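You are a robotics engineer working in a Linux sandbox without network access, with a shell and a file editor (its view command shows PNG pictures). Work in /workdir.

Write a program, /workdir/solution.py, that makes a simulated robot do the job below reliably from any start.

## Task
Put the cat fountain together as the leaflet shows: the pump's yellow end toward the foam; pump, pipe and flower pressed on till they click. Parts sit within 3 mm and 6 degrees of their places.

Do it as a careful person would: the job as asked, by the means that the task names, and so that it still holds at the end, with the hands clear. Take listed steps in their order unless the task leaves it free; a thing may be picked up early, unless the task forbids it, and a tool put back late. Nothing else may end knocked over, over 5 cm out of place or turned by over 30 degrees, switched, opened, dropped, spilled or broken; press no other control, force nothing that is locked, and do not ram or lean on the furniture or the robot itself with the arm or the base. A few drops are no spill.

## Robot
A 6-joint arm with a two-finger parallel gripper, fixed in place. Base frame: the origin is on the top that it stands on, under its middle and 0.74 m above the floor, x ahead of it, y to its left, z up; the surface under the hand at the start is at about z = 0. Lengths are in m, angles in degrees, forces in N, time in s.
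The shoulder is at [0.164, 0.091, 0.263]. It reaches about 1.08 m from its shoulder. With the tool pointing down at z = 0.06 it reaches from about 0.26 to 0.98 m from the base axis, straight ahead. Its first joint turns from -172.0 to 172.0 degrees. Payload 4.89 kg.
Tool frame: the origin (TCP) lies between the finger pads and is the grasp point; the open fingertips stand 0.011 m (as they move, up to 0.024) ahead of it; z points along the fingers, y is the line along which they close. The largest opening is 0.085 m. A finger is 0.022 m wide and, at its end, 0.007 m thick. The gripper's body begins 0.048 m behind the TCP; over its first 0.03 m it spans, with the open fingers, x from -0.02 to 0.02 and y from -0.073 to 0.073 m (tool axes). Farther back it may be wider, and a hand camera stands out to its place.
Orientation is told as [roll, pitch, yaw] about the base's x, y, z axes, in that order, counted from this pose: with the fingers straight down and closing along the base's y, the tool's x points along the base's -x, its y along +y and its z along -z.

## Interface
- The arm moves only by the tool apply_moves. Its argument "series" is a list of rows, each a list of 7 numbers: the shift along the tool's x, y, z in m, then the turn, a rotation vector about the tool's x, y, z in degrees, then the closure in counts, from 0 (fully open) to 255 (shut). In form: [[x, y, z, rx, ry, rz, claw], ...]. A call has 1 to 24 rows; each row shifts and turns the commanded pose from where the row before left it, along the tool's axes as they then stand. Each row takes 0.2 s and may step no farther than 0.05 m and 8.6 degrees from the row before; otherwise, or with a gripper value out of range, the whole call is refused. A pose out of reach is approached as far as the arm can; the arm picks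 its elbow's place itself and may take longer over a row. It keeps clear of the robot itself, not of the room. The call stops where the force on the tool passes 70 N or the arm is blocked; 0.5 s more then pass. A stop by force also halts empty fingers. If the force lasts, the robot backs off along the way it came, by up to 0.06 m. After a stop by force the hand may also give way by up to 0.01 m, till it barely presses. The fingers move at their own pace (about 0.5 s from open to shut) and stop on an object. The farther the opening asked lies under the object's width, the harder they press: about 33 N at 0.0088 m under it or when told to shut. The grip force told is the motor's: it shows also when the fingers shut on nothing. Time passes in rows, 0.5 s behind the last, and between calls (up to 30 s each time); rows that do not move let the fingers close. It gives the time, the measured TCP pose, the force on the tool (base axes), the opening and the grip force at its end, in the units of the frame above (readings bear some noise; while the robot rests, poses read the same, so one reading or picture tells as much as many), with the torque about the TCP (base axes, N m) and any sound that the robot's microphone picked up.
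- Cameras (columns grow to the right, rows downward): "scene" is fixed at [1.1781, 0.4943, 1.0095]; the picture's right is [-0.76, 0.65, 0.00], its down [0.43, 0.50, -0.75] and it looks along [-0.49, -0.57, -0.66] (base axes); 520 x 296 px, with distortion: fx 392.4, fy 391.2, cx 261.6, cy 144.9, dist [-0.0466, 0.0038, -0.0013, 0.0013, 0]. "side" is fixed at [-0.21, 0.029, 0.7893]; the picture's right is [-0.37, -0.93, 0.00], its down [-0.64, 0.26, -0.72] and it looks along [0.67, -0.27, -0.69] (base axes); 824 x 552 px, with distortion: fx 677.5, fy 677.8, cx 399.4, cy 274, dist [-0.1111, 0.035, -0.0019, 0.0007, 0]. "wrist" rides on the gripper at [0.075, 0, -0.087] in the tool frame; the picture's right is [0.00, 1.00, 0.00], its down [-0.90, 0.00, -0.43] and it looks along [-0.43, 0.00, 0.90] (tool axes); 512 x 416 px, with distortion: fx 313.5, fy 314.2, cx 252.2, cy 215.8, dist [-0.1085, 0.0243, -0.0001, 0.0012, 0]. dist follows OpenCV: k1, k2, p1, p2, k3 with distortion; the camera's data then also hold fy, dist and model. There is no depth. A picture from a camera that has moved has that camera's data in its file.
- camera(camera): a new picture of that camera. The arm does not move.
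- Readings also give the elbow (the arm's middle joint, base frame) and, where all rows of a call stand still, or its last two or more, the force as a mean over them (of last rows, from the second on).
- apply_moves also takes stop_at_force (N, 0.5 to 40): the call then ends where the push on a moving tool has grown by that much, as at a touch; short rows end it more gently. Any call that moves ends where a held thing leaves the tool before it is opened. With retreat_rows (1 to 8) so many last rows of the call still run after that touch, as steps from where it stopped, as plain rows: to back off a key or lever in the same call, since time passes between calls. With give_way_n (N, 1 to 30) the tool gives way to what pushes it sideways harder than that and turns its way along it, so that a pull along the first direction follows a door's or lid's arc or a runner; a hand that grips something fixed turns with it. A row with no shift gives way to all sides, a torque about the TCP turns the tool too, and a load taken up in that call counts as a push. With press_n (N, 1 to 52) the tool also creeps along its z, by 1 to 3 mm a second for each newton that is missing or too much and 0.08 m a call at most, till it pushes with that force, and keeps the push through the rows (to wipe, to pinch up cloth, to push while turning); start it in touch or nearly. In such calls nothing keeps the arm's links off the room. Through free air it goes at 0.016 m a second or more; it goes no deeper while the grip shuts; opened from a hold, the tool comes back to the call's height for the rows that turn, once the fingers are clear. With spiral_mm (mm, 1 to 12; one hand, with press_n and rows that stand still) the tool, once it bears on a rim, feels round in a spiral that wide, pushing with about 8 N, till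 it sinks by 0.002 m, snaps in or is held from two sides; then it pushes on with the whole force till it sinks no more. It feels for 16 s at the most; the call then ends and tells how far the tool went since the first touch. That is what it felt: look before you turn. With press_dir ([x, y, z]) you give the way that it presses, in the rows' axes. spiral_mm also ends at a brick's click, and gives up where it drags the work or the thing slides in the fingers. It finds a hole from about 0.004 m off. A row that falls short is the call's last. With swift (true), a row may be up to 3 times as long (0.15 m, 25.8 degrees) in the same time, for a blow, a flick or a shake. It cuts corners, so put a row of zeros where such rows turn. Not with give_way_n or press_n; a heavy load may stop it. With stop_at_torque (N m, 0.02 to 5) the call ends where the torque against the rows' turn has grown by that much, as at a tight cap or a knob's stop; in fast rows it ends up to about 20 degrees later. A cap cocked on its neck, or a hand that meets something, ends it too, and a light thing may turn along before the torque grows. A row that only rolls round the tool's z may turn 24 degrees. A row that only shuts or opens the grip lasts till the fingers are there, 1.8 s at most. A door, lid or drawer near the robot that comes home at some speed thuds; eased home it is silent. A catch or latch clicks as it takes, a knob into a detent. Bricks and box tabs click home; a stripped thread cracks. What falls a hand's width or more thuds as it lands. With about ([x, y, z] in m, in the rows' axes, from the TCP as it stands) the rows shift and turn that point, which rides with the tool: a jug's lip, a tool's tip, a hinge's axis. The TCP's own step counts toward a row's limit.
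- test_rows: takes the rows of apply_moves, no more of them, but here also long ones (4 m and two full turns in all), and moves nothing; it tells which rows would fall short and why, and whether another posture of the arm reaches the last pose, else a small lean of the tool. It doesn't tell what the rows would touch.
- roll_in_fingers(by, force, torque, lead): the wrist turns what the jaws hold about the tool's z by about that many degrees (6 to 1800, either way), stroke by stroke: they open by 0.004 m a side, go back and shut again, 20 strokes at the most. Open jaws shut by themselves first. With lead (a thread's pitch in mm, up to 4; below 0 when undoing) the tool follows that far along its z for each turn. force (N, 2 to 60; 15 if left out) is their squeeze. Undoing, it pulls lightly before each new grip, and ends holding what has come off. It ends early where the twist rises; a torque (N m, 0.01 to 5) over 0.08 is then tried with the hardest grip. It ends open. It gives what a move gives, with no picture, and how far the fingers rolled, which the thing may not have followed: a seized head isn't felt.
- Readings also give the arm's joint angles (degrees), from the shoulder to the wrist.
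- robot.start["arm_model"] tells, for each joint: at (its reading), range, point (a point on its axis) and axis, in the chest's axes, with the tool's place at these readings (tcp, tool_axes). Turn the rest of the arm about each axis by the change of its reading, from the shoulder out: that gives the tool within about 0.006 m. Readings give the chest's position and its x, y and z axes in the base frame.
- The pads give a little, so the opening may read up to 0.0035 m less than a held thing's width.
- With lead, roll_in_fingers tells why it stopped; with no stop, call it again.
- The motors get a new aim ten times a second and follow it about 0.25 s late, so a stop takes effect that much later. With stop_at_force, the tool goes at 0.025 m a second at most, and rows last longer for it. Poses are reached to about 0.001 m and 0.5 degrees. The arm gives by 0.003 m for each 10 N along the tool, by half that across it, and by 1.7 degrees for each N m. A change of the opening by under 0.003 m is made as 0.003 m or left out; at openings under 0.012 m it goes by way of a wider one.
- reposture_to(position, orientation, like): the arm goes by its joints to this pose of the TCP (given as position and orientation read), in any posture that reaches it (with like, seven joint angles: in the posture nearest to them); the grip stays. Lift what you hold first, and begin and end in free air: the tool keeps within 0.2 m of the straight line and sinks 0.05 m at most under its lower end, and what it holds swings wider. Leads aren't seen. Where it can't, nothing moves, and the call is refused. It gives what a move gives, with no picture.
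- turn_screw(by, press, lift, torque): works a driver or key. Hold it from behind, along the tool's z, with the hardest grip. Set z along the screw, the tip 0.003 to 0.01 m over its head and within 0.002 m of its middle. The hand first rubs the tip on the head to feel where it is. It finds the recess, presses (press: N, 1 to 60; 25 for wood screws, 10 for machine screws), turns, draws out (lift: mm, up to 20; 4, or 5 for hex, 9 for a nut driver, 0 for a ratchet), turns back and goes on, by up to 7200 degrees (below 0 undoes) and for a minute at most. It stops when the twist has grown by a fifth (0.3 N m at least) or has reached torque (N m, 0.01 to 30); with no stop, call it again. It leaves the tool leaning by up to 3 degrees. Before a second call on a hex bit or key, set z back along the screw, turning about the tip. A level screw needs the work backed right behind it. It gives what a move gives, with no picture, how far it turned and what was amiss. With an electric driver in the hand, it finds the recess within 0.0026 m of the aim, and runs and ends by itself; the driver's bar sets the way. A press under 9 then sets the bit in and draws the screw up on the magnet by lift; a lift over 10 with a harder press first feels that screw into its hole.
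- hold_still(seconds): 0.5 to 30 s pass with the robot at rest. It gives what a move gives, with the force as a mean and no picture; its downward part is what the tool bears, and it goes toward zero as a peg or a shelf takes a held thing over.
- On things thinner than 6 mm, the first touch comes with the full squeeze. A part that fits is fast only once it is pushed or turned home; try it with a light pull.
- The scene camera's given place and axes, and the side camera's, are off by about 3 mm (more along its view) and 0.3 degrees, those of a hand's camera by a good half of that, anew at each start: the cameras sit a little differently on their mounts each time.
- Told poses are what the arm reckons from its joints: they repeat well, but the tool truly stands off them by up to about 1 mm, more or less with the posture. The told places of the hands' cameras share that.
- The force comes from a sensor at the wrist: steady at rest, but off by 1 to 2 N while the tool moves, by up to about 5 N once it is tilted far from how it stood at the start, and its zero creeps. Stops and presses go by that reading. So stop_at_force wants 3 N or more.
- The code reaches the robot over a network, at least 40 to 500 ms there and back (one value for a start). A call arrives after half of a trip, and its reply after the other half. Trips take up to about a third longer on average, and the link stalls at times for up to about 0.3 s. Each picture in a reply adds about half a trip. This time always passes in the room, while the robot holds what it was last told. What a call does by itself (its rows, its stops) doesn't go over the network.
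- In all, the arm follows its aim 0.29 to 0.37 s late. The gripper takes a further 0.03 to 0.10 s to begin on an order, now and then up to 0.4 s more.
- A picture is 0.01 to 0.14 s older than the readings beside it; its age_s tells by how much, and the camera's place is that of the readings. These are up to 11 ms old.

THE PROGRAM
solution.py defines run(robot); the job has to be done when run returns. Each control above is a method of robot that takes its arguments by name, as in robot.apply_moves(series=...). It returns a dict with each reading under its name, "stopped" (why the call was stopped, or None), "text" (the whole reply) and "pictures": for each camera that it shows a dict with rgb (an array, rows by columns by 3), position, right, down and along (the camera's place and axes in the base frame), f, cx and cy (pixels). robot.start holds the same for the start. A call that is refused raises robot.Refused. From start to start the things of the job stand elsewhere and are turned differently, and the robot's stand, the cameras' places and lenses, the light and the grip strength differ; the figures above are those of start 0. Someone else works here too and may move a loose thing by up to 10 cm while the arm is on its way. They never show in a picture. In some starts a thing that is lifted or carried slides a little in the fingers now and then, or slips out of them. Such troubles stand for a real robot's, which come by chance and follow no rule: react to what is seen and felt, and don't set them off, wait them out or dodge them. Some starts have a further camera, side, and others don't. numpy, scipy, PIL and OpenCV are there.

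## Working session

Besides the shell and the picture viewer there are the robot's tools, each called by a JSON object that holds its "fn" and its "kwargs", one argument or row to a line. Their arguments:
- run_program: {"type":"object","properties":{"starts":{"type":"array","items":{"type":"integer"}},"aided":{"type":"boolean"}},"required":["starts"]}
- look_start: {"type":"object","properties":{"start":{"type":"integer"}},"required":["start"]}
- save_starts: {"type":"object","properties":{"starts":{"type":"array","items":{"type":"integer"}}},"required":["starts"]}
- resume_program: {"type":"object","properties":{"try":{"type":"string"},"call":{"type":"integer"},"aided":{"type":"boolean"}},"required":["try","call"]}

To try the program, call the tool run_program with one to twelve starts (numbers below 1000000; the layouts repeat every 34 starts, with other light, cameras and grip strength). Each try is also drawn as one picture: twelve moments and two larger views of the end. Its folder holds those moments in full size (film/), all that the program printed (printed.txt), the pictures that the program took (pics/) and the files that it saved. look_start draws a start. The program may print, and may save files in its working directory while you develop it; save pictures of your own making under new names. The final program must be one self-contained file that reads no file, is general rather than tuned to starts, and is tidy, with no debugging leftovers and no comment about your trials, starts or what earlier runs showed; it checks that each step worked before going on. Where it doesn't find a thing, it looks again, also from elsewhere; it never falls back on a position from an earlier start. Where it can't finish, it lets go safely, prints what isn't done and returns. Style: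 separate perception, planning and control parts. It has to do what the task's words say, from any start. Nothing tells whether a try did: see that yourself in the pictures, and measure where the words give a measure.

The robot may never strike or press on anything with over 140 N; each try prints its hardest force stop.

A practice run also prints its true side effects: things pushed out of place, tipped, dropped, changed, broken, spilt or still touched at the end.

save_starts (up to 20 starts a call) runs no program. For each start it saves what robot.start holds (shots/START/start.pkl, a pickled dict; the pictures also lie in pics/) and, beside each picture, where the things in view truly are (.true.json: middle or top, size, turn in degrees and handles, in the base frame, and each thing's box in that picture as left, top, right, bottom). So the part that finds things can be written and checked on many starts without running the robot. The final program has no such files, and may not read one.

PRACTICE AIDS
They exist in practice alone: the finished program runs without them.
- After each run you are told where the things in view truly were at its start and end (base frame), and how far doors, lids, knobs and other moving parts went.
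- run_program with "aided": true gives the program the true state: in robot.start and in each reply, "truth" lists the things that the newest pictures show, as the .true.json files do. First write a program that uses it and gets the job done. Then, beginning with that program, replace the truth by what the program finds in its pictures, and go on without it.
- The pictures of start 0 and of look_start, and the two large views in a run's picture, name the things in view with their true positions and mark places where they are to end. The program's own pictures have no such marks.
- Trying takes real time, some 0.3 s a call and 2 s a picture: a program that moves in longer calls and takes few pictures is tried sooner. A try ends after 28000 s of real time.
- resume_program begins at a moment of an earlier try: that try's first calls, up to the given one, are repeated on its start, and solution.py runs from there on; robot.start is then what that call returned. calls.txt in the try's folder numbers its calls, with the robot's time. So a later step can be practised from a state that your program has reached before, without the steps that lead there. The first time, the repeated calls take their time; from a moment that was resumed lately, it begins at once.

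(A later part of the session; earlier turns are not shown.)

```bash
cd /workdir/dev; cat src/a4a_find.py src/a4b_eye.py
```

```text
# ======================================================================================
# Perception: finding things
# ======================================================================================

Found = namedtuple("Found", "pose score")
LYING = (0.005, 0.005, 0.0004, 0.2, 0.2, 6.0)


def colour_match(means):
    return np.prod([0.2 + 0.8 * mean for mean in means], axis=0)


def colours_seen(view, shape, where, solids=()):
    """How well the picture has the shape's colours at this pose, from 0.2 or less up to 1."""
    means, blockers = [], view.blockers(solids)
    for colour, spots in shape.spots.items():
        points = moved(inverse(view.camera) @ where, spots)
        pixels = view.pixels(points)
        shows = view.contains(pixels) & ~np.any([solid.hides(points) for solid in blockers] or [False], axis=0)
        means.append(lookup(view.colours[colour], pixels[None, shows]).mean() if shows.any() else 0.6)
    return float(colour_match(means))


def refit(view, shape, guess, sigma, solids=(), pivot=None, reach=12.0, slack=1.0):
    """The pose near the guess that fits the picture; sigma is told along and about the pivot's axes."""
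    pivot = pose(position=guess[:3, 3]) if pivot is None else pivot
    before, after = inverse(view.camera) @ pivot, inverse(pivot) @ guess
    sight = Sight(view, shape, lambda x: before @ nudge(x) @ after, view.blockers(solids))
    fit = fit_edges([sight], sigma, reach, slack)
    return Found(pivot @ nudge(fit.x) @ after, fit.score)


def share_seen(view, shape, where, solids=()):
    """How much of a shape's outline at this pose is in the picture and not hidden."""
    place = inverse(view.camera) @ where
    points = shape.visible(place, view.blockers(solids))[1]
    return view.contains(view.pixels(moved(place, points))).sum() / max(1, len(shape.visible(place)[0]))


def recognise(view, shape, guess, sigma, solids=(), pivot=None, reach=12.0):
    """As refit, but the score also counts the colours, and how much of the shape shows."""
    where, score = refit(view, shape, guess, sigma, solids, pivot, reach)
    share = min(1.0, share_seen(view, shape, where, solids) / 0.6)
    return Found(where, score * share * colours_seen(view, shape, where, solids))


class Overhead:
    """A picture redrawn on level planes as if seen from above, to slide the shapes over."""

    DIRECTIONS, UNSEEN = 8, 0.3

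    def __init__(self, view, centre, half_width, cell, solids=()):
        self.view, self.cell, self.solids, self.layers = view, cell, solids, {}
        steps = np.arange(-half_width, half_width, 4 * cell)
        points = np.stack(np.meshgrid(centre[0] + steps, centre[1] + steps, [0.02]), axis=-1).reshape(-1, 3)
        seen = moved(inverse(view.camera), points)
        shows = view.contains(view.pixels(seen)) & (seen[:, 2] > 0)
        low, high = (points[shows].min(axis=0), points[shows].max(axis=0)) if shows.any() else (points[0], points[0])
        self.xs, self.ys = (np.arange(low[axis], high[axis] + 2 * cell, cell) for axis in (0, 1))
        columns, rows = np.meshgrid(*(np.arange(0.0, size, 4) + 1.5 for size in view.size))
        rays = np.stack([columns, rows], axis=-1).reshape(-1, 1, 2)
        lens = np.array([[view.focal[0], 0, view.centre[0]], [0, view.focal[1], view.centre[1]], [0, 0, 1]])
        rays = np.c_[cv2.undistortPoints(rays, lens, view.lens)[:, 0], np.ones(len(rays))]
        rays *= (view.camera[2, 3] / np.maximum(-rays @ view.camera[2, :3], 0.05))[:, None]
        hidden = np.any([solid.hides(rays) for solid in view.blockers(solids)] or [np.zeros(len(rays))], axis=0)
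        self.open = cv2.resize(1 - hidden.reshape(rows.shape).astype(np.float32), tuple(map(int, view.size)))

    def layer(self, z):
        """Maps of the edges by direction, and of the colours, on the plane nearest to this height."""
        level = round(z / (2 * self.cell))
        if level not in self.layers:
            points = np.stack(np.meshgrid(self.xs, self.ys, [level * 2 * self.cell]), axis=-1)[:, :, 0]
            pixels = self.view.project(points)
            shows = (self.view.contains(pixels, 3) & (lookup(self.open, pixels) > 0.9)).astype(np.float32)
            image = cv2.GaussianBlur(lookup(self.view.vivid, pixels), (0, 0), 0.8)
            gx, gy = (cv2.Sobel(image, cv2.CV_32F, dx, 1 - dx, scale=0.125) for dx in (1, 0))
            xx, xy, yy = ((a * b).mean(axis=2) for a, b in ((gx, gx), (gx, gy), (gy, gy)))
            edges = []
            for angle in np.arange(self.DIRECTIONS) * 2 * np.pi / self.DIRECTIONS:
                normal = (xx + yy) / 2 - float(np.cos(angle)) * (xx - yy) / 2 - float(np.sin(angle)) * xy
                steep = np.maximum(0, np.sqrt(np.maximum(0, 5 * normal - 4 * (xx + yy))) - self.view.grain)
                edges.append(cv2.GaussianBlur(steep / (steep + 2.0 + 2 * self.view.grain), (0, 0), 0.9))
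            edges = [edge - 0.5 * across for edge, across in zip(edges, np.roll(edges, self.DIRECTIONS // 2, axis=0))]
            colours = [lookup(colour, pixels) for colour in self.view.colours]
            self.layers[level] = [shows * (chart - self.UNSEEN / 2) for chart in edges + colours]
        return self.layers[level]

    def _mean(self, points, charts):
        """For every cell, the mean of the charts at these offsets from it."""
        total = np.zeros((len(self.ys), len(self.xs)), np.float32)
        height, width = total.shape
        for (x, y, z), chart in zip(points, charts):
            dx, dy = round(x / self.cell), round(y / self.cell)
            if abs(dx) < width and abs(dy) < height:
                total[max(0, -dy):height - max(0, dy), max(0, -dx):width - max(0, dx)] += \
                    self.layer(z)[chart][max(0, dy):height + min(0, dy), max(0, dx):width + min(0, dx)]
        return total / len(points) + self.UNSEEN / 2

    def candidates(self, kind, rest, count):
        """The likeliest poses of a kind that lies in this rest pose."""
        index, points = kind.shape.visible(POINTING_DOWN @ shift(z=-0.6) @ rest)
        samples = kind.shape.samples[index]
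        some = np.searchsorted(np.cumsum(samples[:, 14]), (np.arange(64) + 0.5) / 64 * samples[:, 14].sum())
        radius = np.linalg.norm(moved(rest, points)[:, :2], axis=1).max()
        period = kind.period if rest[2, 2] > 0.99 else 360
        yaws = np.linspace(0, period, int(period / np.clip(np.degrees(2.5 * self.cell / radius), 3, 12)), False)
        scores = []
        for yaw in yaws:
            place = turn(Z, yaw) @ rest
            along = samples[some, 3:6] @ place[:3, :3].T
            charts = np.rint(heading(along.T) / 180 * self.DIRECTIONS).astype(int) % self.DIRECTIONS
            colours = [self._mean(moved(place, spots), [self.DIRECTIONS + colour] * len(spots))
                       for colour, spots in kind.shape.spots.items()]
            scores.append(self._mean(moved(place, points[some]), charts) * colour_match(colours))
        scores = np.array(scores)
        peaks = np.argwhere((scores == ndimage.maximum_filter(scores, (5, 9, 9), mode=("wrap", "nearest", "nearest")))
                            & (scores > max(0.05, 0.5 * scores.max())))
        peaks = peaks[np.argsort(-scores[tuple(peaks.T)])[:count]]
        return [flat_pose(self.xs[x], self.ys[y], yaws[yaw]) @ rest for yaw, y, x in peaks]

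    def find(self, kind, count=4, rests=None):
        """Sightings of a kind on the table, the best first."""
        found = []
        for rest in rests or kind.rests[:1]:
            for guess in self.candidates(kind, rest, count):
                sigma = np.array(LYING) * (self.cell / 0.003, self.cell / 0.003, 1, 1, 1, 0.7)
                found.append(recognise(self.view, kind.shape, guess, sigma, self.solids, guess @ inverse(rest), 8.0))
        return sorted(found, key=lambda sighting: -sighting.score)


# ======================================================================================
# Perception: the record of the room
# ======================================================================================

class Room:
    """What is known of the things on the table, and of the one in the hand."""

    def __init__(self, bowl, leaflet):
        self.bowl, self.leaflet = bowl, leaflet
        self.loose, self.seated = [], {}
        self.held, self.hold = None, None

    def fountain(self):
        return [self.bowl] + list(self.seated.values())

    def move_fountain(self, bowl_pose):
        before, self.bowl.pose = inverse(self.bowl.pose), levelled(bowl_pose)
        for thing in self.seated.values():
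            thing.pose = self.bowl.pose @ before @ thing.pose

    def seat(self, step):
        """Where a step's part belongs: square with the bowl, and centred by the part that takes it."""
        seat = self.bowl.pose @ step.seat
        for base in STEPS:
            if base.name == step.base:
                seat[:2, 3] = (self.seated[base.name].pose @ inverse(base.seat) @ step.seat)[:2, 3]
        return seat

    def missing(self):
        """The kinds of the parts whose places are not known."""
        kinds = [step.kind for step in STEPS if step.name not in self.seated]
        for thing in self.loose + ([self.held] if self.held else []):
            kinds.remove(thing.kind)
        return kinds

    def fixtures(self):
        """The leaflet, the wall behind it and the wall of the corner to its left."""
        walls = Solid.box((-3, 0.08, 0), (3, 1, 3)), Solid.box((-3, -3, 0), (-0.72, 1, 3))
        return ([solid.at(self.leaflet.pose, 0.012) for solid in LEAFLET.shape.solids]
                + [wall.at(self.leaflet.pose) for wall in walls])

    def obstacles(self, but=None):
        solids = self.fixtures() + [solid for thing in self.fountain() if thing is not but for solid in thing.solids()]
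        return solids + [solid.at(thing.pose, 0.004) for thing in self.loose if thing is not but
                         for solid in thing.kind.shape.solids]

    def screens(self, but=None):
        """The solids that can hide something."""
        things = [self.leaflet] + self.fountain() + self.loose + ([self.held] if self.held else [])
        return STAND + [solid for thing in things if thing is not but for solid in thing.solids()]

    def cells(self, size):
        """Points of the table in front of the leaflet, as far as the arm reaches."""
        grid = np.array(list(itertools.product(np.arange(-0.56, 0.57, size), np.arange(-0.7, 0.01, size), [0.0])))
        grid = moved(self.leaflet.pose, grid)
        radius = np.linalg.norm(grid[:, :2] - SHOULDER[:2], axis=1)
        return grid[(radius > 0.17) & (radius < 1.08)]

    def spots(self):
        """Places to put a part down: well inside the table."""
        cells = self.cells(0.05)
        x, y, _ = moved(inverse(self.leaflet.pose), cells).T
        return cells[(np.abs(x) < 0.34) & (y > -0.61) & (y < -0.15), :2]

    def has_space_for(self, thing):
        """Whether a thing could lie there: on the table, and not where another one is."""
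        x, y = (inverse(self.leaflet.pose) @ thing.pose)[:2, 3]
        points = moved(thing.pose, outline_points(thing.kind)) * (1, 1, 0) + 0.003 * Z
        others = Bodies(STAND + [solid for other in self.fountain() + self.loose for solid in other.solids()])
        return abs(x) < 0.65 and -0.8 < y < 0.08 and others.gap(np.c_[points, np.zeros(len(points))]) > -0.001

    def admit(self, sightings):
        """Records the best of these (score, thing) pairs for the parts that are missing."""
        for score, thing in sorted(sightings, key=lambda sighting: -sighting[0] / sighting[1].kind.plain):
            if score > thing.kind.plain and thing.kind in self.missing() and self.has_space_for(thing):
                self.loose.append(thing)


def find_landmarks(views):
    """The bowl and the leaflet that stands behind it, as things; None if either does not show."""
    bowls = [found for view in views for found in Overhead(view, (0.3, 0.0), 1.0, 0.004, STAND).find(BOWL)]
    bowl = max(bowls, key=lambda found: found.score, default=Found(np.eye(4), 0.0))
    leaflet = Found(np.eye(4), 0.0)
    for view in views:
        for found in Overhead(view, bowl.pose[:2, 3], 0.9, 0.008).find(LEAFLET, 10):
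            x, y = (inverse(found.pose) @ bowl.pose)[:2, 3]
            if abs(x) < 0.5 and -0.7 < y < -0.12 and inverse(found.pose)[1, 3] < -0.25 and found.score > leaflet.score:
                leaflet = found
    log("landmarks", bowl.score, leaflet.score, off_truth(BOWL, bowl.pose))  #dev
    if bowl.score < 0.22 or leaflet.score < 0.3:
        return None
    return Thing(BOWL, levelled(bowl.pose)), Thing(LEAFLET, levelled(leaflet.pose))


def calibrate(views, thing, solids):
    """The hand camera's true place on its mount, and a thing's pose, from views all round the thing."""
    def sight(view):
        return Sight(view, thing.kind.shape,
                     lambda x: inverse(view.told @ nudge(x[3:])) @ thing.pose @ flat_pose(*x[:3]), view.blockers(solids))

    fit = fit_edges([sight(view) for view in views], (0.003, 0.003, 1.5, 0.002, 0.002, 0.002, 0.2, 0.2, 0.2), 10.0)
    return nudge(fit.x[3:]), Found(thing.pose @ flat_pose(*fit.x[:3]), fit.score)


def spot_parts(view, room, kinds, centre, half_width=0.45, cell=0.002):
    """Sightings of these kinds on the table round a point, as (score, thing) pairs."""
    overhead = Overhead(view, centre, half_width, cell, room.screens())
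    sightings = [(found.score, Thing(kind, found.pose)) for kind in kinds for found in overhead.find(kind, 4, kind.rests)]
    log("spot", [(t.kind.name, round(float(s), 2), off_truth(t.kind, t.pose)) for s, t in sightings if s > 0.75 * t.kind.plain])  #dev
    return sightings


def measure_lying(view, room, thing):
    """A loose part's pose from a close picture. Nearby fits compete, as it may have been nudged or turned."""
    kind, screens = thing.kind, room.screens(thing)
    best = recognise(view, kind.shape, thing.pose, LYING, screens)
    rest = min(kind.rests, key=lambda rest: angle_between(rest[2, :3], thing.pose[2, :3]))
    for found in Overhead(view, thing.pose[:2, 3], 0.16, 0.0015, screens).find(kind, 3, [rest]):
        if found.score > best.score + 0.05 and distance(found.pose, thing.pose) < 0.13:
            best = Found(nearest_variant(kind, found.pose, thing.pose) if rest[2, 2] > 0.99 else found.pose, found.score)
    log("lying", kind.name, best.score, off_truth(kind, best.pose), distance(best.pose, thing.pose) * 1e3)  #dev
    return best


# How a part may lie in the fingers: held fast, sagged under its weight, or pushed askew. Each has
# its sigma, the reach of its fit, and the gain in score by which it has to beat the ones before.
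HELD = (((0.0006, 0.0007, 0.0004, 0.3, 0.6, 0.6), 8.0, 0.0),
        ((0.0008, 0.0007, 0.005, 0.4, 1.5, 0.8), 30.0, 0.05),
        ((0.004, 0.001, 0.005, 1.5, 8.0, 3.0), 30.0, 0.1))


def measure_held(view, room, expected):
    """The pose of the part in the fingers, and whether it has slid from where it is expected."""
    thing, closing = room.held, view.tool[:3, 1]
    shape = thing.kind.shape
    if thing.kind.soft:
        across = abs(closing @ expected[:3, 1]) > 0.7
        shape = foam_shape(width=view.opening) if across else foam_shape(thickness=view.opening)
    level = unit(cross(closing, -Z))
    pads = moved(view.tool, (0.0, 0.0, tip_reach(room.hold.width) - PAD))
    pivot = pose(np.column_stack([level, closing, cross(level, closing)]), pads)
    best, slid = None, False
    for sigma, reach, gain in HELD:
        found = refit(view, shape, expected, sigma, room.screens(thing), pivot, reach, slack=1.6)
        c = inverse(pivot) @ found.pose @ inverse(expected) @ pivot  #dev
        if best is None or found.score > best.score + 0.6 * gain: log("held", thing.kind.name, ["firm", "slid", "slidfree"][round(gain * 20)], c[:3, 3] * 1e3, rotation_vector(c), found.score)  #dev
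        if best is None or found.score > best.score + gain:
            best, slid = found, best is not None
    return best, slid


def measure_fountain(view, room, guess=None, sigma=(0.003, 0.003, 1.5)):
    """The bowl's pose, judged by all that is in it too; None where too little of it shows."""
    guess = room.bowl.pose if guess is None else guess
    before = inverse(view.camera) @ guess
    change = guess @ inverse(room.bowl.pose)

    def sight(thing):
        after = inverse(room.bowl.pose) @ thing.pose
        others = [solid.at(change) for other in room.fountain() if other is not thing for solid in other.solids()]
        others += room.held.solids() if room.held else []
        return Sight(view, thing.kind.shape, lambda x: before @ flat_pose(*x) @ after, view.blockers(others))

    fit = fit_edges([sight(thing) for thing in room.fountain()], (*sigma, 0.0003), 12.0)
    log("fountain", fit.x * [1e3, 1e3, 1, 1e3], fit.score, fit.count, off_truth(BOWL, guess @ flat_pose(*fit.x[:3])))  #dev
    return Found(guess @ flat_pose(*fit.x[:3]), fit.score) if fit.count >= 70 else None


def find_fountain(view, room):
    """The bowl's pose after it has been moved; None if it does not show."""
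    cover = room.seated.get("dish", room.bowl)
    rest = shift(z=cover.pose[2, 3])
    overhead = Overhead(view, cover.pose[:2, 3], 0.25, 0.002, room.held.solids() if room.held else [])
    guesses = [levelled(guess) @ turn(Z, yaw) for guess in overhead.candidates(cover.kind, rest, 3) for yaw in (0, 180)]
    found = [measure_fountain(view, room, guess) for guess in guesses if turn_between(guess, room.bowl.pose) < 90]
    return max(filter(None, found), key=lambda sighting: sighting.score, default=None)


def measure_placed(view, room, thing, seat):
    """Fits of a part that was left in the bowl: one flat on its seat, and the best one with any tilt."""
    shape, screens = thing.kind.shape, room.screens(thing)
    flat = refit(view, shape, seat, (0.0015, 0.0015, 0.0003, 0.1, 0.1, 1.5), screens, slack=1.3)
    flat = Found(raised(levelled(flat.pose), seat[2, 3]), flat.score)
    return flat, measure_askew(view, room, thing)


def measure_askew(view, room, thing):
    """The pose of a part that may lean on something."""
    middle = shift(*thing.kind.shape.samples[:, :3].mean(axis=0))
    lean = min(20.0, np.degrees(0.006 / thing.kind.radius))
    guesses = [thing.pose @ middle @ turn(axis, angle) @ inverse(middle)
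               for axis, angle in ((X, 0), (X, lean), (X, -lean), (Y, lean), (Y, -lean))]
    return max((refit(view, thing.kind.shape, guess, (0.003, 0.003, 0.002, lean / 3, lean / 3, 4.0), room.screens(thing),
                      pose(position=(guess @ middle)[:3, 3]), 16.0, 1.3) for guess in guesses),
               key=lambda found: found.score)


def nearest_variant(kind, where, near):
    return min(variants(kind, where), key=lambda variant: turn_between(variant, near))
```

```bash
cd /workdir/dev; cat src/a5_plan.py src/a6_tasks.py
```

```text
# ======================================================================================
# Planning: the arm and the room
# ======================================================================================

SHOULDER = np.array([0.06, 0.0, 0.2631])
UPPER_ARM, FOREARM, SIDE_STEP, WRIST_LINK, HAND_LENGTH = 0.425, 0.392, 0.134, 0.1, 0.242
JOINTS_LOW = np.array([-168.0, -30.0, 14.0, -60.0, 20.0, -171.0])
JOINTS_HIGH = np.array([168.0, 108.0, 157.5, 268.0, 160.0, 171.0])
TABLE = Solid.box((-3, -3, -1), (3, 3, 0))
STAND = [Solid.box((-0.125, -0.22, 0.07), (0.148, 0.122, 0.1)), Solid.drum(0.12, 0.0, 0.07),
         Solid.drum(0.075, 0.1, 0.2).at(shift(0.06))]
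POLE = Solid.drum(0.03, 0.1, 1.2).at(shift(-0.08, -0.168))
ROW_LENGTH, ROW_TURN = 0.04, 7.5


def cross(a, b):
    return np.array([a[1] * b[2] - a[2] * b[1], a[2] * b[0] - a[0] * b[2], a[0] * b[1] - a[1] * b[0]])


def joints_for(tool):
    """The elbow-up joint angles for a tool pose, or None."""
    ahead = tool[:3, 2]
    wrist = tool[:3, 3] - HAND_LENGTH * ahead - SHOULDER
    radius = np.hypot(wrist[0], wrist[1])
    if radius < SIDE_STEP + 0.01:
        return None
    pan = np.arctan2(wrist[1], wrist[0]) - np.arcsin(SIDE_STEP / radius)
    out, side = np.array([np.cos(pan), np.sin(pan), 0.0]), np.array([-np.sin(pan), np.cos(pan), 0.0])
    link = unit(cross(ahead, side))
    far, high = (wrist - WRIST_LINK * link) @ out, wrist[2] - WRIST_LINK * link[2]
    cosine = (far ** 2 + high ** 2 - UPPER_ARM ** 2 - FOREARM ** 2) / (2 * UPPER_ARM * FOREARM)
    if abs(cosine) > 1:
        return None
    elbow = np.arccos(cosine)
    lift = np.arctan2(far, high) - np.arctan2(FOREARM * np.sin(elbow), UPPER_ARM + FOREARM * cosine)
    pitch = lift + elbow + np.pi / 2 - np.arctan2(link @ out, link[2])
    roll = np.arctan2(cross(tool[:3, 0], link) @ ahead, -link @ tool[:3, 0])
    return np.degrees([pan, lift, elbow, pitch, np.arccos(np.clip(ahead @ side, -1, 1)), roll])


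def balls(start, end, radius, count):
    return np.c_[np.linspace(start, end, count), np.full(count, radius)]


def posture(joints):
    """The tool's pose, and the shoulder with the upper arm, the forearm and the wrist as balls."""
    pan, lift, elbow, pitch, swing, roll = np.radians(joints)
    out, side = np.array([np.cos(pan), np.sin(pan), 0.0]), np.array([-np.sin(pan), np.cos(pan), 0.0])
    upper, lower, link = (out * np.sin(angle) + Z * np.cos(angle)
                          for angle in (lift, lift + elbow, lift + elbow + np.pi / 2 - pitch))
    bend = SHOULDER + UPPER_ARM * upper
    end = bend + FOREARM * lower
    wrist = end + SIDE_STEP * side + WRIST_LINK * link
    ahead = side * np.cos(swing) + cross(side, link) * np.sin(swing)
    x = -link * np.cos(roll) - cross(ahead, link) * np.sin(roll)
    tool = pose(np.column_stack([x, cross(ahead, x), ahead]), wrist + HAND_LENGTH * ahead)
    near = np.vstack([balls(SHOULDER, SHOULDER + 0.16 * side, 0.06, 4), balls(SHOULDER - 0.1 * Z, SHOULDER, 0.06, 3),
                      balls(SHOULDER + 0.138 * side, bend + 0.138 * side, 0.052, 9)])
    middle = np.vstack([balls(bend, bend + 0.138 * side, 0.06, 4), balls(bend, end, 0.04, 9)])
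    far = np.vstack([balls(end - 0.013 * side, end + 0.127 * side, 0.042, 4),
                     balls(wrist - 0.11 * link, wrist + 0.01 * link, 0.042, 4),
                     balls(wrist - 0.02 * ahead, wrist + 0.07 * ahead, 0.042, 3)])
    return tool, near, middle, far


class Bodies:
    """Many solids, to be measured against many balls at once."""

    def __init__(self, solids):
        self.normals = np.vstack([solid.normals for solid in solids])
        self.offsets = np.concatenate([solid.offsets for solid in solids])
        self.firsts = np.cumsum([0] + [len(solid.offsets) for solid in solids[:-1]])

    def gap(self, rows):
        gaps = np.maximum.reduceat(self.normals @ rows[:, :3].T - self.offsets[:, None], self.firsts)
        return float((gaps.min(axis=0) - rows[:, 3]).min())


def straight(start, goal, length=ROW_LENGTH):
    """Poses along the straight line to the goal, one for each row."""
    count = int(np.ceil(max(distance(start, goal) / length, turn_between(start, goal) / ROW_TURN, 1)))
    return [between(start, goal, (index + 1) / count) for index in range(count)]


class Space:
    """Where the hand can be among some solids, at one opening and with what it holds."""

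    STAND, POLE = Bodies(STAND), Bodies([POLE])

    def __init__(self, solids, opening, load=np.zeros((0, 3))):
        self.room = Bodies([TABLE] + solids)
        self.hand = np.vstack([hand_balls(opening), np.c_[load, np.zeros(len(load))]])

    def clearance(self, tool):
        """The gap to the room; below zero also where the arm cannot take this pose."""
        joints = joints_for(tool)
        if joints is None:
            return -1.0
        slack = 0.02 * min((joints - JOINTS_LOW).min(), (JOINTS_HIGH - joints).min())
        _, near, middle, far = posture(joints)
        hand = np.c_[moved(tool, self.hand[:, :3]), self.hand[:, 3]]
        outer = np.vstack([hand, far])
        own = min((spatial.distance.cdist(outer[:, :3], near[:, :3]) - outer[:, 3:] - near[:, 3]).min(),
                  self.STAND.gap(outer), self.POLE.gap(np.vstack([outer, middle, near])))
        thick = hand[:, 3] > 0
        return min(slack, 5 * (own - 0.014), self.room.gap(hand[~thick]),
                   self.room.gap(np.vstack([hand[thick], far, middle])) - 0.008)

    def least_clearance(self, start, goal):
        least = self.clearance(start)
        for tool in straight(start, goal, 0.012):
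            if least < 0:
                break
            least = min(least, self.clearance(tool))
        return least

    def _sweep(self, first, last, needed):
        """The poses of a move by the joints, one for each row, or None if it comes too close."""
        rough = [posture(joints)[0] for joints in np.linspace(first, last, 9)]
        rows = 8 * max(max(distance(a, b) / ROW_LENGTH, turn_between(a, b) / ROW_TURN) for a, b in zip(rough, rough[1:]))
        tools = [posture(joints)[0] for joints in np.linspace(first, last, 2 * int(rows + 1) + 1)[1:]]
        if all(self.clearance(tool) >= needed(tool) for tool in tools[3::4] + tools):
            return tools[1::2]
        return None

    def route(self, start, goal):
        """A clear way to the goal, as direct as may be, or None."""
        return self._route(start, goal, 0.025) or self._route(start, goal, 0.008)

    def _route(self, start, goal, margin):
        ends = [(end, self.clearance(end) - 0.002) for end in (start, goal)]
        if ends[0][1] < -0.9 or ends[1][1] < -0.002:
            return None

        def needed(tool):
            return min([margin] + [gap + 0.15 * distance(tool, end) for end, gap in ends])

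        stops = [start, goal] + [via for via in detours(start) + detours(goal) if self.clearance(via) >= needed(via)]
        joints = [joints_for(stop) for stop in stops]
        lengths = np.array([[0.02 + distance(a, b) + turn_between(a, b) / 900 for a in stops] for b in stops])
        sweeps = {}
        while True:
            before = csgraph.dijkstra(lengths, indices=0, return_predecessors=True)[1]
            if before[1] < 0:
                return None
            legs = [(before[1], 1)]
            while legs[0][0] != 0:
                legs.insert(0, (before[legs[0][0]], legs[0][0]))
            for a, b in legs:
                sweeps[a, b] = sweeps.get((a, b)) or self._sweep(joints[a], joints[b], needed)
                if not sweeps[a, b]:
                    lengths[a, b] = 0
                    break
            else:
                return [tool for leg in legs for tool in sweeps[leg]]


def detours(tool):
    """Poses by which to leave or reach a tight one: higher up, farther back, aside, or upright at an easy radius."""
    vias = [raised(tool, height) for height in (0.04, 0.09, 0.15)] + [tool @ shift(z=-back) for back in (0.05, 0.12)]
    vias += [shift(x, y, z) @ tool for x, y in circle(0.07, 6) for z in (0.01, 0.05)]
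    joints = joints_for(tool)
    for lift, elbow in ((10.0, 122.0), (0.0, 112.0), (25.0, 85.0)):
        vias.append(posture([np.clip(joints[0], -90, 90), lift, elbow, lift + elbow, 90.0, joints[5]])[0])
    return vias


# ======================================================================================
# Planning: holds, stopovers and viewpoints
# ======================================================================================

BACK_OFF = 0.04
Grip = namedtuple("Grip", "cost opening")
Transfer = namedtuple("Transfer", "cost hold target opening")


def tilt(tool):
    return angle_between(tool[:3, 2], -Z)


def variants(kind, seat):
    """All poses in which a kind fills this seat."""
    return [seat @ turn(Z, yaw) for yaw in np.arange(0, 360, kind.period)]


def outline_points(kind):
    """Points all over a part, to keep it clear of the room while it is carried."""
    points = kind.shape.samples[:, :3]
    return points[np.unique(np.rint(points / 0.012), axis=0, return_index=True)[1]]


def lifted(tool):
    """Just clear of the table, and back the way that the hand came."""
    return raised(tool, 0.012) @ shift(z=-0.02)


def hover_height(kind, seat):
    """How far over its seat a part is measured before it goes in."""
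    return max(kind.entry + 0.025, 0.095 - seat[2, 3])


def rise_from(room, thing):
    """How far a part has to go straight up to be out of the bowl; None for one on the table."""
    inside = (np.abs((inverse(room.bowl.pose) @ thing.pose)[:2, 3]) < (0.1, 0.075)).all()
    return hover_height(thing.kind, thing.pose) if inside else None


class Site:
    """A part at one pose among other solids: how the hand can take it there, or leave it."""

    def __init__(self, kind, where, solids, rise=None, spares=(0.018, 0.012, 0.007)):
        self.where, self.rise, self.spares = where, rise, spares
        self.solids, self.own = solids, Thing(kind, where).solids()
        self.spaces, self.grips = {}, {}

    def _fits(self, hold, opening):
        if opening not in self.spaces:
            self.spaces[opening] = Space(self.solids + self.own, opening), Space(self.solids, opening)
        beside, holding = self.spaces[opening]
        tool = self.where @ hold.tool
        shut = tool @ shift(z=tip_reach(hold.width) - tip_reach(opening))
        return (beside.least_clearance(shut, tool @ shift(z=-BACK_OFF)) > 0.001
                and holding.least_clearance(tool, raised(tool, self.rise) if self.rise else lifted(tool)) > 0.001)

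    def grip(self, hold):
        """The widest opening that fits for this hold and what it costs, or None."""
        if id(hold) not in self.grips:
            tool, grip = self.where @ hold.tool, None
            if tilt(tool) < 66 and self._fits(hold, hold.width + self.spares[-1]):
                spare = next(spare for spare in self.spares if self._fits(hold, hold.width + spare))
                cost = (tilt(tool) / 45) ** 2 + 40 * (self.spares[0] - spare) + 0.2 * (joints_for(tool)[5] / 170) ** 4
                grip = Grip(cost, hold.width + spare)
            self.grips[id(hold)] = grip
        return self.grips[id(hold)]


def best_transfer(holds, source, targets, limit=np.inf):
    """The cheapest way to take a part from one site to one of some others, or None."""
    def least_cost(hold, site):
        return hold.cost + (tilt(source.where @ hold.tool) / 45) ** 2 + 1.5 * (tilt(site.where @ hold.tool) / 45) ** 2

    best = None
    for least, hold, site in sorted(((least_cost(hold, site), hold, site) for hold in holds for site in targets),
                                    key=lambda option: option[0]):
        if least >= (best.cost if best else limit):
            break
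        take = source.grip(hold)
        leave = take and site.grip(hold)
        if leave:
            swing = abs(joints_for(source.where @ hold.tool)[5] - joints_for(site.where @ hold.tool)[5])
            cost = hold.cost + take.cost + 1.5 * leave.cost + swing / 900
            if cost < (best.cost if best else limit):
                best = Transfer(cost, hold, site.where, take.opening)
    return best


def stopovers(kind, source, solids, spots):
    """Sites on the bare table where a part can be put down to be taken again."""
    room = Bodies(solids + STAND)
    points = outline_points(kind)
    places = []
    for spot, yaw in itertools.product(spots, range(0, 360, 30)):
        where = flat_pose(*spot, yaw) @ kind.rests[0]
        gap = room.gap(np.c_[moved(where, points), np.zeros(len(points))])
        if gap > 0.02:
            awkward = abs(np.linalg.norm(spot - SHOULDER[:2]) - 0.55)
            places.append((distance(source, where) + 2 * awkward - 3 * min(gap, 0.08), len(places), where))
    return [Site(kind, where, solids, spares=(0.012, 0.007)) for *_, where in sorted(places)]


def seat_sites(kind, seat, solids):
    return [Site(kind, where, solids, hover_height(kind, where), (0.01, 0.006)) for where in variants(kind, seat)]


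def plan_transfer(room, thing, step, banned):
    """How to bring a part to its seat, and True; where no one hold does it well, to a stopover, and False."""
    kind, solids = thing.kind, room.obstacles(thing)
    holds = [hold for hold in kind.holds
             if all(turn_between(thing.pose @ hold.tool, tool) > 12 or distance(thing.pose @ hold.tool, tool) > 0.02
                    for tool in banned)]
    source = Site(kind, thing.pose, solids, rise_from(room, thing))
    seats = seat_sites(kind, room.seat(step), solids)
    direct = best_transfer(holds, source, seats)
    if direct and direct.cost < kind.fair_cost:
        return direct, True
    takers = [hold for hold in holds if source.grip(hold)]
    givers = [hold for hold in holds if any(site.grip(hold) for site in seats)]
    for limit in (kind.fair_cost, direct.cost - 0.5 if direct else np.inf):
        for site in stopovers(kind, thing.pose, solids, room.spots())[:150] if takers and givers else ():
            first = best_transfer(givers, site, seats, limit) and best_transfer(takers, source, [site])
            if first:
                return first, False
    return direct, True


def plan_release(hold, sites):
    """The first of these sites at which a part held this way can be let go, and the opening for it."""
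    for site in sites:
        grip = site.grip(hold)
        if grip:
            return site.where, grip.opening
    return None, None


def plan_press(room, thing):
    """The most upright pose in which the shut fingertips rest on a part's top, or None."""
    space = Space(room.obstacles(thing), 0.0)
    top = moved(thing.pose, (0.0, 0.0, thing.kind.knob))
    for lean in (0, 8, -8, 16, -16, 25, -25):
        tools = [flat_pose(*top[:2], yaw, top[2]) @ turn(Y, lean) @ POINTING_DOWN @ shift(z=-tip_reach(0.0))
                 for yaw in range(0, 360, 30)]
        tools = [tool for tool in tools if space.least_clearance(tool, raised(tool, 0.03)) > 0.003]
        if tools:
            return min(tools, key=lambda tool: abs(joints_for(tool)[5]))
    return None


def free_space(room, opening):
    """Where the hand can go, with what it holds."""
    if not room.held:
        return Space(room.obstacles(), opening)
    return Space(room.obstacles(), room.hold.width, moved(inverse(room.hold.tool), outline_points(room.held.kind)))


def viewpoints(room, space, tool, point, span, subject=None, unlike=()):
    """Tool poses whose camera sees a point from this far, the best first: near the tool, and unlike some others."""
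    joints, screens, options = joints_for(tool), room.screens(subject), []
    for yaw, lean in itertools.product(range(0, 360, 30), (0, 25, -20, 45)):
        option = flat_pose(*point[:2], yaw, point[2]) @ turn(Y, lean) @ POINTING_DOWN @ inverse(CAMERA_MOUNT @ shift(z=span))
        if space.clearance(option) > 0.03:
            to_camera = inverse(option @ CAMERA_MOUNT)
            hidden = any(solid.at(to_camera).hides(moved(to_camera, [point]))[0] for solid in screens)
            alike = sum(max(0.0, 100 - turn_between(option, other)) / 30 for other in unlike)
            cost = abs(lean - 10) / 60 + 3 * hidden + alike + np.abs(joints_for(option) - joints).max() / 200
            options.append((cost, len(options), option))
    return [option for *_, option in sorted(options)]


class Coverage:
    """Which parts of the table are still to be looked at, those near a point first."""

    def __init__(self, room, near, spread):
        self.room, self.cells = room, room.cells(0.04)
        self.wanted = np.exp(-np.linalg.norm(self.cells[:, :2] - near[:2], axis=1) / spread)
        self.apart = spatial.distance.cdist(self.cells, self.cells)

    def next_point(self, span):
        """Where to look from this far, or None when all has been seen."""
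        if (self.wanted > 0).mean() < 0.03:
            return None
        index = np.argmax(np.exp(-(2 * self.apart / span) ** 2) @ self.wanted * (0.3 + (self.wanted > 0)))
        self.wanted[self.apart[index] < 0.2 * span] = 0
        return self.cells[index] + 0.03 * Z

    def cover(self, view, span):
        seen = moved(inverse(view.camera), self.cells)
        screens = STAND + self.room.leaflet.solids()
        hidden = np.any([solid.hides(seen) for solid in view.blockers(screens)], axis=0)
        self.wanted[view.contains(view.pixels(seen), 35) & (seen[:, 2] < 1.45 * span) & ~hidden] = 0
```

```bash
cd /workdir/dev; cat src/a7_arm.py src/a8_scout.py src/a9_job.py
```

```text
# ======================================================================================
# Control: the arm
# ======================================================================================

class Setback(Exception):
    """Something went wrong in a way that looking again may mend."""


class Arm:
    """Moves the hand. Rows build on the commanded pose, so that is tracked here as the aim."""

    def __init__(self, robot):
        self.robot, self.claw, self.clicks = robot, 0, 0
        self._read(robot.start)
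        self.aim = self.tool

    def _read(self, reply):
        rotation = Rotation.from_euler("xyz", reply["orientation"], degrees=True).as_matrix()
        self.tool = pose(rotation, reply["position"]) @ POINTING_DOWN
        self.opening, self.force = reply["grip_width"], np.array(reply["contact_force"])
        self.stopped = reply.get("stopped")
        self.clicks += bool(re.search("heard:.*(snap|click)", reply.get("text", "")))
        log_reply(self, reply)  #dev

    def _send(self, tools, **options):
        steps = [inverse(a) @ b for a, b in zip([self.aim] + tools, tools)]
        rows = [[*map(float, step[:3, 3]), *map(float, rotation_vector(step)), self.claw] for step in steps]
        self._read(self.robot.apply_moves(series=rows, **options))
        self.aim = self.tool if self.stopped else tools[-1]

    def follow(self, tools):
        """Goes through free air, a row for each pose."""
        for first in range(0, len(tools), 24):
            self._send(tools[first:first + 24])
            if self.stopped or distance(self.aim, self.tool) > 0.008:
                self.aim = self.tool
                raise Setback(f"the arm stopped on its way ({self.stopped})")
        astray = distance(self.aim, self.tool) > 0.002 or turn_between(self.aim, self.tool) > 1
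        self.aim = between(self.aim, self.tool, 1.0 if astray else 0.2)

    def move(self, goal, length=0.02):
        self.follow(straight(self.aim, goal, length))

    def feel(self, goal, force=4.0, length=0.003):
        """Goes straight toward the goal until it touches something; tells whether it did."""
        start = self.aim
        way = goal[:3, 3] - start[:3, 3]
        self._send(straight(start, goal, max(length, np.linalg.norm(way) / 23)), stop_at_force=force)
        if self.stopped and "row's line" in self.stopped:
            self.aim = between(start, goal, (self.tool[:3, 3] - start[:3, 3]) @ way / (way @ way))
        return bool(self.stopped)

    def press_till_click(self, force, depth):
        """Pushes down step by step, up to this force and depth, and eases off; tells whether it clicked."""
        start, clicks, top, rest = self.aim, self.clicks, self.tool[2, 3], self.force[2]
        for _ in range(12):
            self._send([raised(self.aim, -0.001), raised(self.aim, -0.002)])
            log("push", self.force, (top - self.tool[2, 3]) * 1e3)  #dev
            if self.clicks > clicks or self.stopped or self.force[2] - rest > force or top - self.tool[2, 3] > depth:
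                break
        self._send(straight(self.aim, self.tool if self.stopped else raised(start, self.tool[2, 3] - top), 0.004))
        return self.clicks > clicks

    def set_opening(self, opening, wait=True):
        self.claw = int(np.clip(round(255 * (1 - opening / WIDEST)), 0, 255))
        if wait:
            self._send([self.aim])

    def asked_opening(self):
        return WIDEST * (1 - self.claw / 255)


# ======================================================================================
# Control: looking
# ======================================================================================

class Scout:
    """Carries the hand camera about, and keeps the record of the room up to date."""

    def __init__(self, robot, arm):
        self.robot, self.arm = robot, arm
        self.mount_error = np.eye(4)
        self.room = None
        self.phantoms = []

    def shoot(self):
        picture = self.robot.camera(camera="wrist")["pictures"]["wrist"]
        view = View(picture, self.arm.tool, self.arm.opening)
        view.camera = view.told @ self.mount_error
        if self.room and self.room.held:
            self.room.held.pose = self.arm.tool @ inverse(self.room.hold.tool)
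        log_view(self, picture, view)  #dev
        return view

    def space(self):
        return free_space(self.room, self.arm.asked_opening())

    def travel(self, goal):
        route = self.space().route(self.arm.aim, goal)
        if route is None:
            raise Setback("there is no clear way")
        self.arm.follow(route)

    def look_at(self, point, span, subject=None, unlike=()):
        """A picture of a point from about this far, or None if the camera cannot get there."""
        space = self.space()
        for scale in (1.0, 0.8, 1.25):
            for tool in viewpoints(self.room, space, self.arm.aim, point, scale * span, subject, unlike)[:3]:
                route = space.route(self.arm.aim, tool)
                if route:
                    self.arm.follow(route)
                    return self.shoot()
        return None

    def find_room(self):
        """Finds the bowl and the leaflet by the fixed cameras, else by turning the hand where it is."""
        views = [View(picture) for name, picture in self.robot.start["pictures"].items() if name != "wrist"]
        home = self.arm.aim
        for yaw in (0, 70, 140, -70, -140, None):
            landmarks = find_landmarks(views)
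            if landmarks:
                self.room = Room(*landmarks)
                return
            if yaw is not None and Space([], WIDEST).least_clearance(home, home @ turn(Z, yaw)) > 0:
                self.arm.move(home @ turn(Z, yaw))
                views.append(self.shoot())
                self.arm.move(home)
        raise Setback("the bowl and the leaflet were not found")

    def measure_bowl(self):
        """Looks at the empty bowl from three sides, which also tells how the camera sits on the hand."""
        room, views = self.room, []
        for span in (0.27, 0.22, 0.3):
            centre = moved(room.bowl.pose, (0, 0, 0.04))
            view = self.look_at(centre, span, room.bowl, [view.tool for view in views])
            if view is None:
                raise Setback("the bowl cannot be looked at")
            found = Overhead(view, centre, 0.25, 0.002, room.screens(room.bowl)).find(BOWL)
            log("bowl", [round(float(f.score), 2) for f in found], found and off_truth(BOWL, found[0].pose))  #dev
            if found and found[0].score > 0.3:
                views = [other for other in views if distance(found[0].pose, room.bowl.pose) < 0.012] + [view]
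                room.bowl.pose = levelled(found[0].pose)
        if len(views) < 2:
            raise Setback("the bowl is not where it seemed to be")
        fits = [calibrate(views, Thing(BOWL, room.bowl.pose @ turn(Z, yaw)), room.screens(room.bowl)) for yaw in (0, 180)]
        self.mount_error, found = max(fits, key=lambda fit: fit[1].score)
        log("mount", self.mount_error[:3, 3] * 1e3, rotation_vector(self.mount_error), [f[1].score for f in fits], off_truth(BOWL, found.pose))  #dev
        room.bowl.pose = found.pose

    def search(self, near, spread, needed=None):
        """Looks over the table, from a point outward, until the missing parts or the needed kind are found."""
        room, known, sightings = self.room, list(self.room.loose), []
        for span in (0.42, 0.28):
            coverage = Coverage(room, near, spread)
            while (point := coverage.next_point(span)) is not None:
                view = self.look_at(point, span)
                if view is None:
                    continue
                coverage.cover(view, span)
                room.loose = list(known)
                for score, thing in spot_parts(view, room, set(room.missing()), point):
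                    doubts = sum(other.kind is thing.kind and distance(other.pose, thing.pose) < 0.02
                                 for other in self.phantoms)
                    sightings.append((score * 0.7 ** doubts, thing))
                room.admit(sightings)
                log("missing", [k.name for k in room.missing()])  #dev
                if not room.missing() or any(thing.kind is needed for thing in room.loose):
                    return
            if needed is None:
                return

    def confirm(self, thing):
        """Measures a loose part from where the hand is; it is a setback if the part has moved."""
        before, found = thing.pose, measure_lying(self.shoot(), self.room, thing)
        if found.score < 0.85 * thing.kind.plain:
            self.room.loose.remove(thing)
            self.phantoms.append(thing)
            raise Setback("the part is not where it was seen")
        thing.pose = found.pose
        if distance(before, thing.pose) > 0.012 or turn_between(before, thing.pose) > 12:
            raise Setback("the part has been moved")

    def track_fountain(self, view, sigma=(0.003, 0.003, 1.5)):
        """Follows the bowl in a picture, if it shows there; tells whether it stands where it stood."""
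        before, found = self.room.bowl.pose, measure_fountain(view, self.room, sigma=sigma)
        if found and found.score < 0.3:
            found = max(found, find_fountain(view, self.room) or found, key=lambda sighting: sighting.score)
            if found.score < 0.3:
                return False
        if found:
            self.room.move_fountain(found.pose)
        return distance(before, self.room.bowl.pose) < 0.008

    def review_fountain(self):
        """Looks at the bowl from farther off, and from other sides if need be."""
        room, tools = self.room, []
        for span in (0.26, 0.34, 0.42):
            view = self.look_at(moved(room.bowl.pose, (0, 0, 0.07)), span, room.bowl, tools)
            if view and (self.track_fountain(view) or self.track_fountain(view)):
                return view
            tools.append(self.arm.aim)
        raise Setback("the bowl was not found again")


# ======================================================================================
# Control: the job
# ======================================================================================

class Job:
    """Fetches and fits the parts one after the other, and mends what goes wrong."""

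    ATTEMPTS = 10
    SEATED = 0.0032  # a part that touches higher than this over its seat bears on a rim
    OFFSETS = np.vstack([np.zeros((2, 2)), circle(0.001, 4), circle(0.002, 4)])

    def __init__(self, robot):
        self.arm = Arm(robot)
        self.scout = Scout(robot, self.arm)
        self.room = None
        self.done = []
        self.grasp = None      # the tool in the held part's frame, as last known for sure
        self.origin = None     # where the part in work was last on the table
        self.banned = []       # tool poses that the arm did not get to

    def assemble(self):
        self.arm.set_opening(WIDEST, wait=False)
        self.scout.find_room()
        self.room = self.scout.room
        self.persist("bowl", self.scout.measure_bowl)
        self.persist("parts", lambda: self.scout.search(self.room.bowl.pose[:3, 3], 0.5))
        for step in STEPS:
            self.origin, self.banned = self.room.bowl.pose, []
            self.persist(step.name, lambda: self.fit(step))
            if step.kind.knob:
                self.persist(step.name, lambda: self.press_home(step))
            self.done.append(step.name)

    def persist(self, name, action):
        for _ in range(self.ATTEMPTS):
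            try:
                return action()
            except Setback as setback:
                print(f"{name}: {setback}")
                self.recover()
        raise Setback(f"gave up on the {name}")

    def fit(self, step):
        """Brings a step's part to its seat, by way of stopovers where that is needed."""
        for _ in range(4):
            if step.name in self.room.seated:
                return
            thing = self.locate(step.kind)
            transfer, direct = plan_transfer(self.room, thing, step, self.banned)
            if transfer is None:
                self.banned = []
                self.room.loose.remove(thing)
                raise Setback("there is no way to take the part there")
            log("PLAN", step.name, direct, transfer.cost, tilt(thing.pose @ transfer.hold.tool), tilt(transfer.target @ transfer.hold.tool))  #dev
            self.take(thing, transfer)
            if direct:
                return self.insert(step, transfer.target)
            self.put_down(transfer.target)
        raise Setback("the part does not come to lie as it should")

    def locate(self, kind):
        room = self.room
        for forget in (False, True):
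            if not any(thing.kind is kind for thing in room.loose):
                room.loose = [] if forget else room.loose
                self.scout.search(self.origin[:3, 3], 0.15, None if forget else kind)
        things = [thing for thing in room.loose if thing.kind is kind]
        if not things:
            raise Setback("the part was not found")
        return min(things, key=lambda thing: distance(thing.pose, self.origin))

    # Taking a part

    def take(self, thing, transfer):
        arm, scout, room, hold = self.arm, self.scout, self.room, transfer.hold
        self.origin, rise = thing.pose, rise_from(room, thing)
        arm.set_opening(transfer.opening, wait=False)
        space, pick = scout.space(), thing.pose @ hold.tool
        back = next((back for back in (0.11, 0.08, 0.06) if space.least_clearance(
            pick @ shift(z=-back), pick @ shift(z=-BACK_OFF)) > 0.002), BACK_OFF)
        self.banned.append(pick)
        scout.travel(pick @ shift(z=-back))
        self.banned.pop()
        scout.confirm(thing)
        arm.move(thing.pose @ hold.tool @ shift(z=-BACK_OFF))
        scout.confirm(thing)
        self.origin, pick = thing.pose, thing.pose @ hold.tool
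        arm.move(pick @ shift(z=0.005 - BACK_OFF))
        if arm.feel(pick, 6.0, 0.005):
            arm.move(pick @ shift(z=-BACK_OFF))
            self.banned.append(pick)
            raise Setback("the fingers met something")
        arm.set_opening(hold.width - 0.006 if thing.kind.soft else 0.0)
        log("gripped", arm.opening, hold.width)  #dev
        if not self.grips(thing.kind, hold):
            arm.set_opening(transfer.opening)
            arm.move(pick @ shift(z=-BACK_OFF))
            raise Setback("the fingers did not close on the part")
        room.loose.remove(thing)
        room.held, room.hold, self.grasp = thing, hold, hold.tool
        arm.follow(straight(arm.aim, raised(arm.aim, rise or 0.012), 0.006) + ([] if rise else [lifted(arm.aim)]))
        self.check_hold()

    def grips(self, kind, hold):
        return kind.soft or abs(self.arm.opening - hold.width + 0.001) < 0.004

    def check_hold(self):
        """Measures the part in the fingers and gives the picture; it is a setback if the part is gone."""
        room, view = self.room, self.scout.shoot()
        found, slid = measure_held(view, room, view.tool @ inverse(self.grasp))
        if found.score < 0.25 or not self.grips(room.held.kind, room.hold):
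            self.origin, room.held = room.held.pose, None
            raise Setback("the part has left the fingers")
        room.held.pose = found.pose
        room.hold = room.hold._replace(tool=inverse(found.pose) @ view.tool)
        self.grasp = room.hold.tool if slid else self.grasp
        return view

    # Putting it down

    def let_go(self, opening):
        arm, room, thing = self.arm, self.room, self.room.held
        thing.pose = arm.tool @ inverse(room.hold.tool)
        arm.set_opening(opening)
        room.held = None
        return thing

    def put_down(self, place):
        """Leaves the held part on the table, at this place if it can be, else at a free one nearby."""
        arm, room, kind = self.arm, self.room, self.room.held.kind
        sites = stopovers(kind, place, room.obstacles(), room.spots())
        if room.has_space_for(Thing(kind, place)):
            sites.insert(0, Site(kind, place, room.obstacles(), spares=(0.012, 0.007)))
        place, opening = plan_release(room.hold, sites)
        if place is None:
            raise Setback("there is no place to put the part down")
        self.scout.travel(lifted(place @ room.hold.tool))
        self.check_hold()
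        arm.move(raised(place, 0.008) @ room.hold.tool)
        arm.feel(raised(place, -0.004) @ room.hold.tool, 4.0, 0.002)
        thing = self.let_go(opening)
        thing.pose = self.origin = place
        room.loose.append(thing)
        arm.move(arm.aim @ shift(z=-BACK_OFF), 0.015)

    def insert(self, step, planned):
        """Carries the held part over its seat, feeds it in, lets go and looks at the result."""
        arm, room, kind = self.arm, self.room, step.kind
        variant = inverse(room.seat(step)) @ planned
        hover = hover_height(kind, planned)
        self.scout.travel(raised(planned, hover) @ room.hold.tool)
        self.aim_at(step, variant, hover)
        for offset in self.OFFSETS:
            self.aim_at(step, variant, kind.entry + 0.008)
            seat = room.seat(step) @ variant
            _, opening = plan_release(room.hold, [Site(kind, seat, room.obstacles(), hover, (0.01, 0.006))])
            if opening is None:
                raise Setback("the part cannot go in as it is held")
            clicks = arm.clicks
            if self.feed(kind, seat @ shift(*offset)):
                break
        else:
            raise Setback("the part does not go in")
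        if kind.knob and arm.clicks == clicks and tilt(arm.aim) < 15:
            arm.press_till_click(38.0, 0.004)
        thing = self.let_go(opening)
        thing.clicked = arm.clicks > clicks
        room.loose.append(thing)
        arm.move(arm.aim @ shift(z=-BACK_OFF), 0.015)
        self.inspect(step, thing)

    def aim_at(self, step, variant, height):
        """Holds the part this high over its seat, and measures the two in one picture."""
        room = self.room
        self.arm.move(raised(room.seat(step) @ variant, height) @ room.hold.tool)
        if not self.scout.track_fountain(self.check_hold()):
            raise Setback("the bowl has been moved")

    def feed(self, kind, seat):
        """Lowers the held part till it touches; tells whether it went in. If not, it is raised again."""
        arm, hold = self.arm, self.room.hold
        arm.move(raised(seat, kind.entry + 0.004) @ hold.tool)
        for force in (4.0,) if kind.soft else (4.0, 9.0):
            touched = arm.feel(raised(seat, -0.006) @ hold.tool, force)
            error = inverse(seat) @ arm.tool @ inverse(hold.tool)
            log("touch", kind.name, error[:3, 3] * 1e3, rotation_vector(error), arm.force, touched)  #dev
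            if touched and error[2, 3] < self.SEATED:
                return True
        arm.move(raised(seat, kind.entry + 0.008) @ hold.tool, 0.01)
        return False

    def inspect(self, step, thing):
        """Looks at a part that was left in the bowl, and records it as seated if it is."""
        arm, room = self.arm, self.room
        if self.scout.space().least_clearance(arm.aim, raised(arm.aim, 0.04)) > 0.002:
            arm.move(raised(arm.aim, 0.04))
        view = self.scout.shoot()
        found = measure_placed(view, room, thing)
        room.loose.remove(thing)
        room.seated[step.name] = thing
        thing.pose = found.pose
        self.scout.track_fountain(view)
        thing.pose = nearest_variant(step.kind, found.pose, room.bowl.pose)
        error = inverse(room.bowl.pose @ step.seat) @ thing.pose
        log("CHECK", step.name, error[:3, 3] * 1e3, rotation_vector(error), found.score, thing.clicked)  #dev
        askew = np.linalg.norm(error[:3, 3]) > 0.0035 or angle_between(error[:3, 2], Z) > 4
        if (found.score < 0.25 or askew) and not thing.clicked:
            del room.seated[step.name]
            room.loose.append(thing)
            raise Setback("the part does not sit right")

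    def press_home(self, step):
        """Presses on a part that has not clicked yet with the shut fingertips."""
        arm, thing = self.arm, self.room.seated[step.name]
        if thing.clicked:
            return
        tool = plan_press(self.room, thing)
        if tool is None:
            raise Setback("the fingertips cannot get at the part")
        self.scout.travel(raised(tool, 0.03))
        arm.set_opening(0.0)
        clicks = arm.clicks
        arm.move(raised(tool, 0.008))
        if arm.feel(raised(tool, -0.006)) and arm.clicks == clicks:
            log("top", (arm.tool[2, 3] - tool[2, 3]) * 1e3)  #dev
            arm.press_till_click(45.0, 0.005)
        thing.clicked = arm.clicks > clicks
        arm.move(raised(tool, 0.03), 0.01)
        arm.set_opening(0.05, wait=False)
        self.scout.review_fountain()
        if not thing.clicked:
            raise Setback("the part has not clicked")

    # After a setback

    def recover(self):
        """Gets the hand empty and clear again."""
        for _ in range(4):
            try:
                if self.room.held:
                    self.check_hold()
                    rise = rise_from(self.room, self.room.held)
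                    if rise:
                        self.arm.move(raised(self.arm.aim, rise), 0.01)
                    self.put_down(self.origin)
                    self.scout.review_fountain()
                if self.scout.space().clearance(self.arm.aim) < 0.01:
                    self.arm.move(self.arm.aim @ shift(z=-0.03))
                return
            except Setback as setback:
                print(f"then: {setback}")
        raise Setback("the hand could not be freed")

    def finish(self):
        """Lets go of what is still held, low over whatever is beneath it, and draws the hand back."""
        arm = self.arm
        try:
            if self.room and self.room.held:
                for _ in range(5):
                    if arm.feel(raised(arm.aim, -0.06)):
                        break
                self.let_go(self.room.hold.width + 0.01)
                arm.move(arm.aim @ shift(z=-BACK_OFF))
            if self.room and self.scout.space().least_clearance(arm.aim, raised(arm.aim, 0.08)) > 0:
                arm.move(raised(arm.aim, 0.08))
        except Setback as setback:
            print(f"drawing back: {setback}")


def run(robot):
    job = Job(robot)
    try:
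        job.assemble()
    except (Setback, robot.Refused) as reason:
        print(f"Stopped: {reason}")
    job.finish()
    undone = [step.name for step in STEPS if step.name not in job.done]
    print("Not done: " + ", ".join(undone) if undone else "The fountain is put together.")
```

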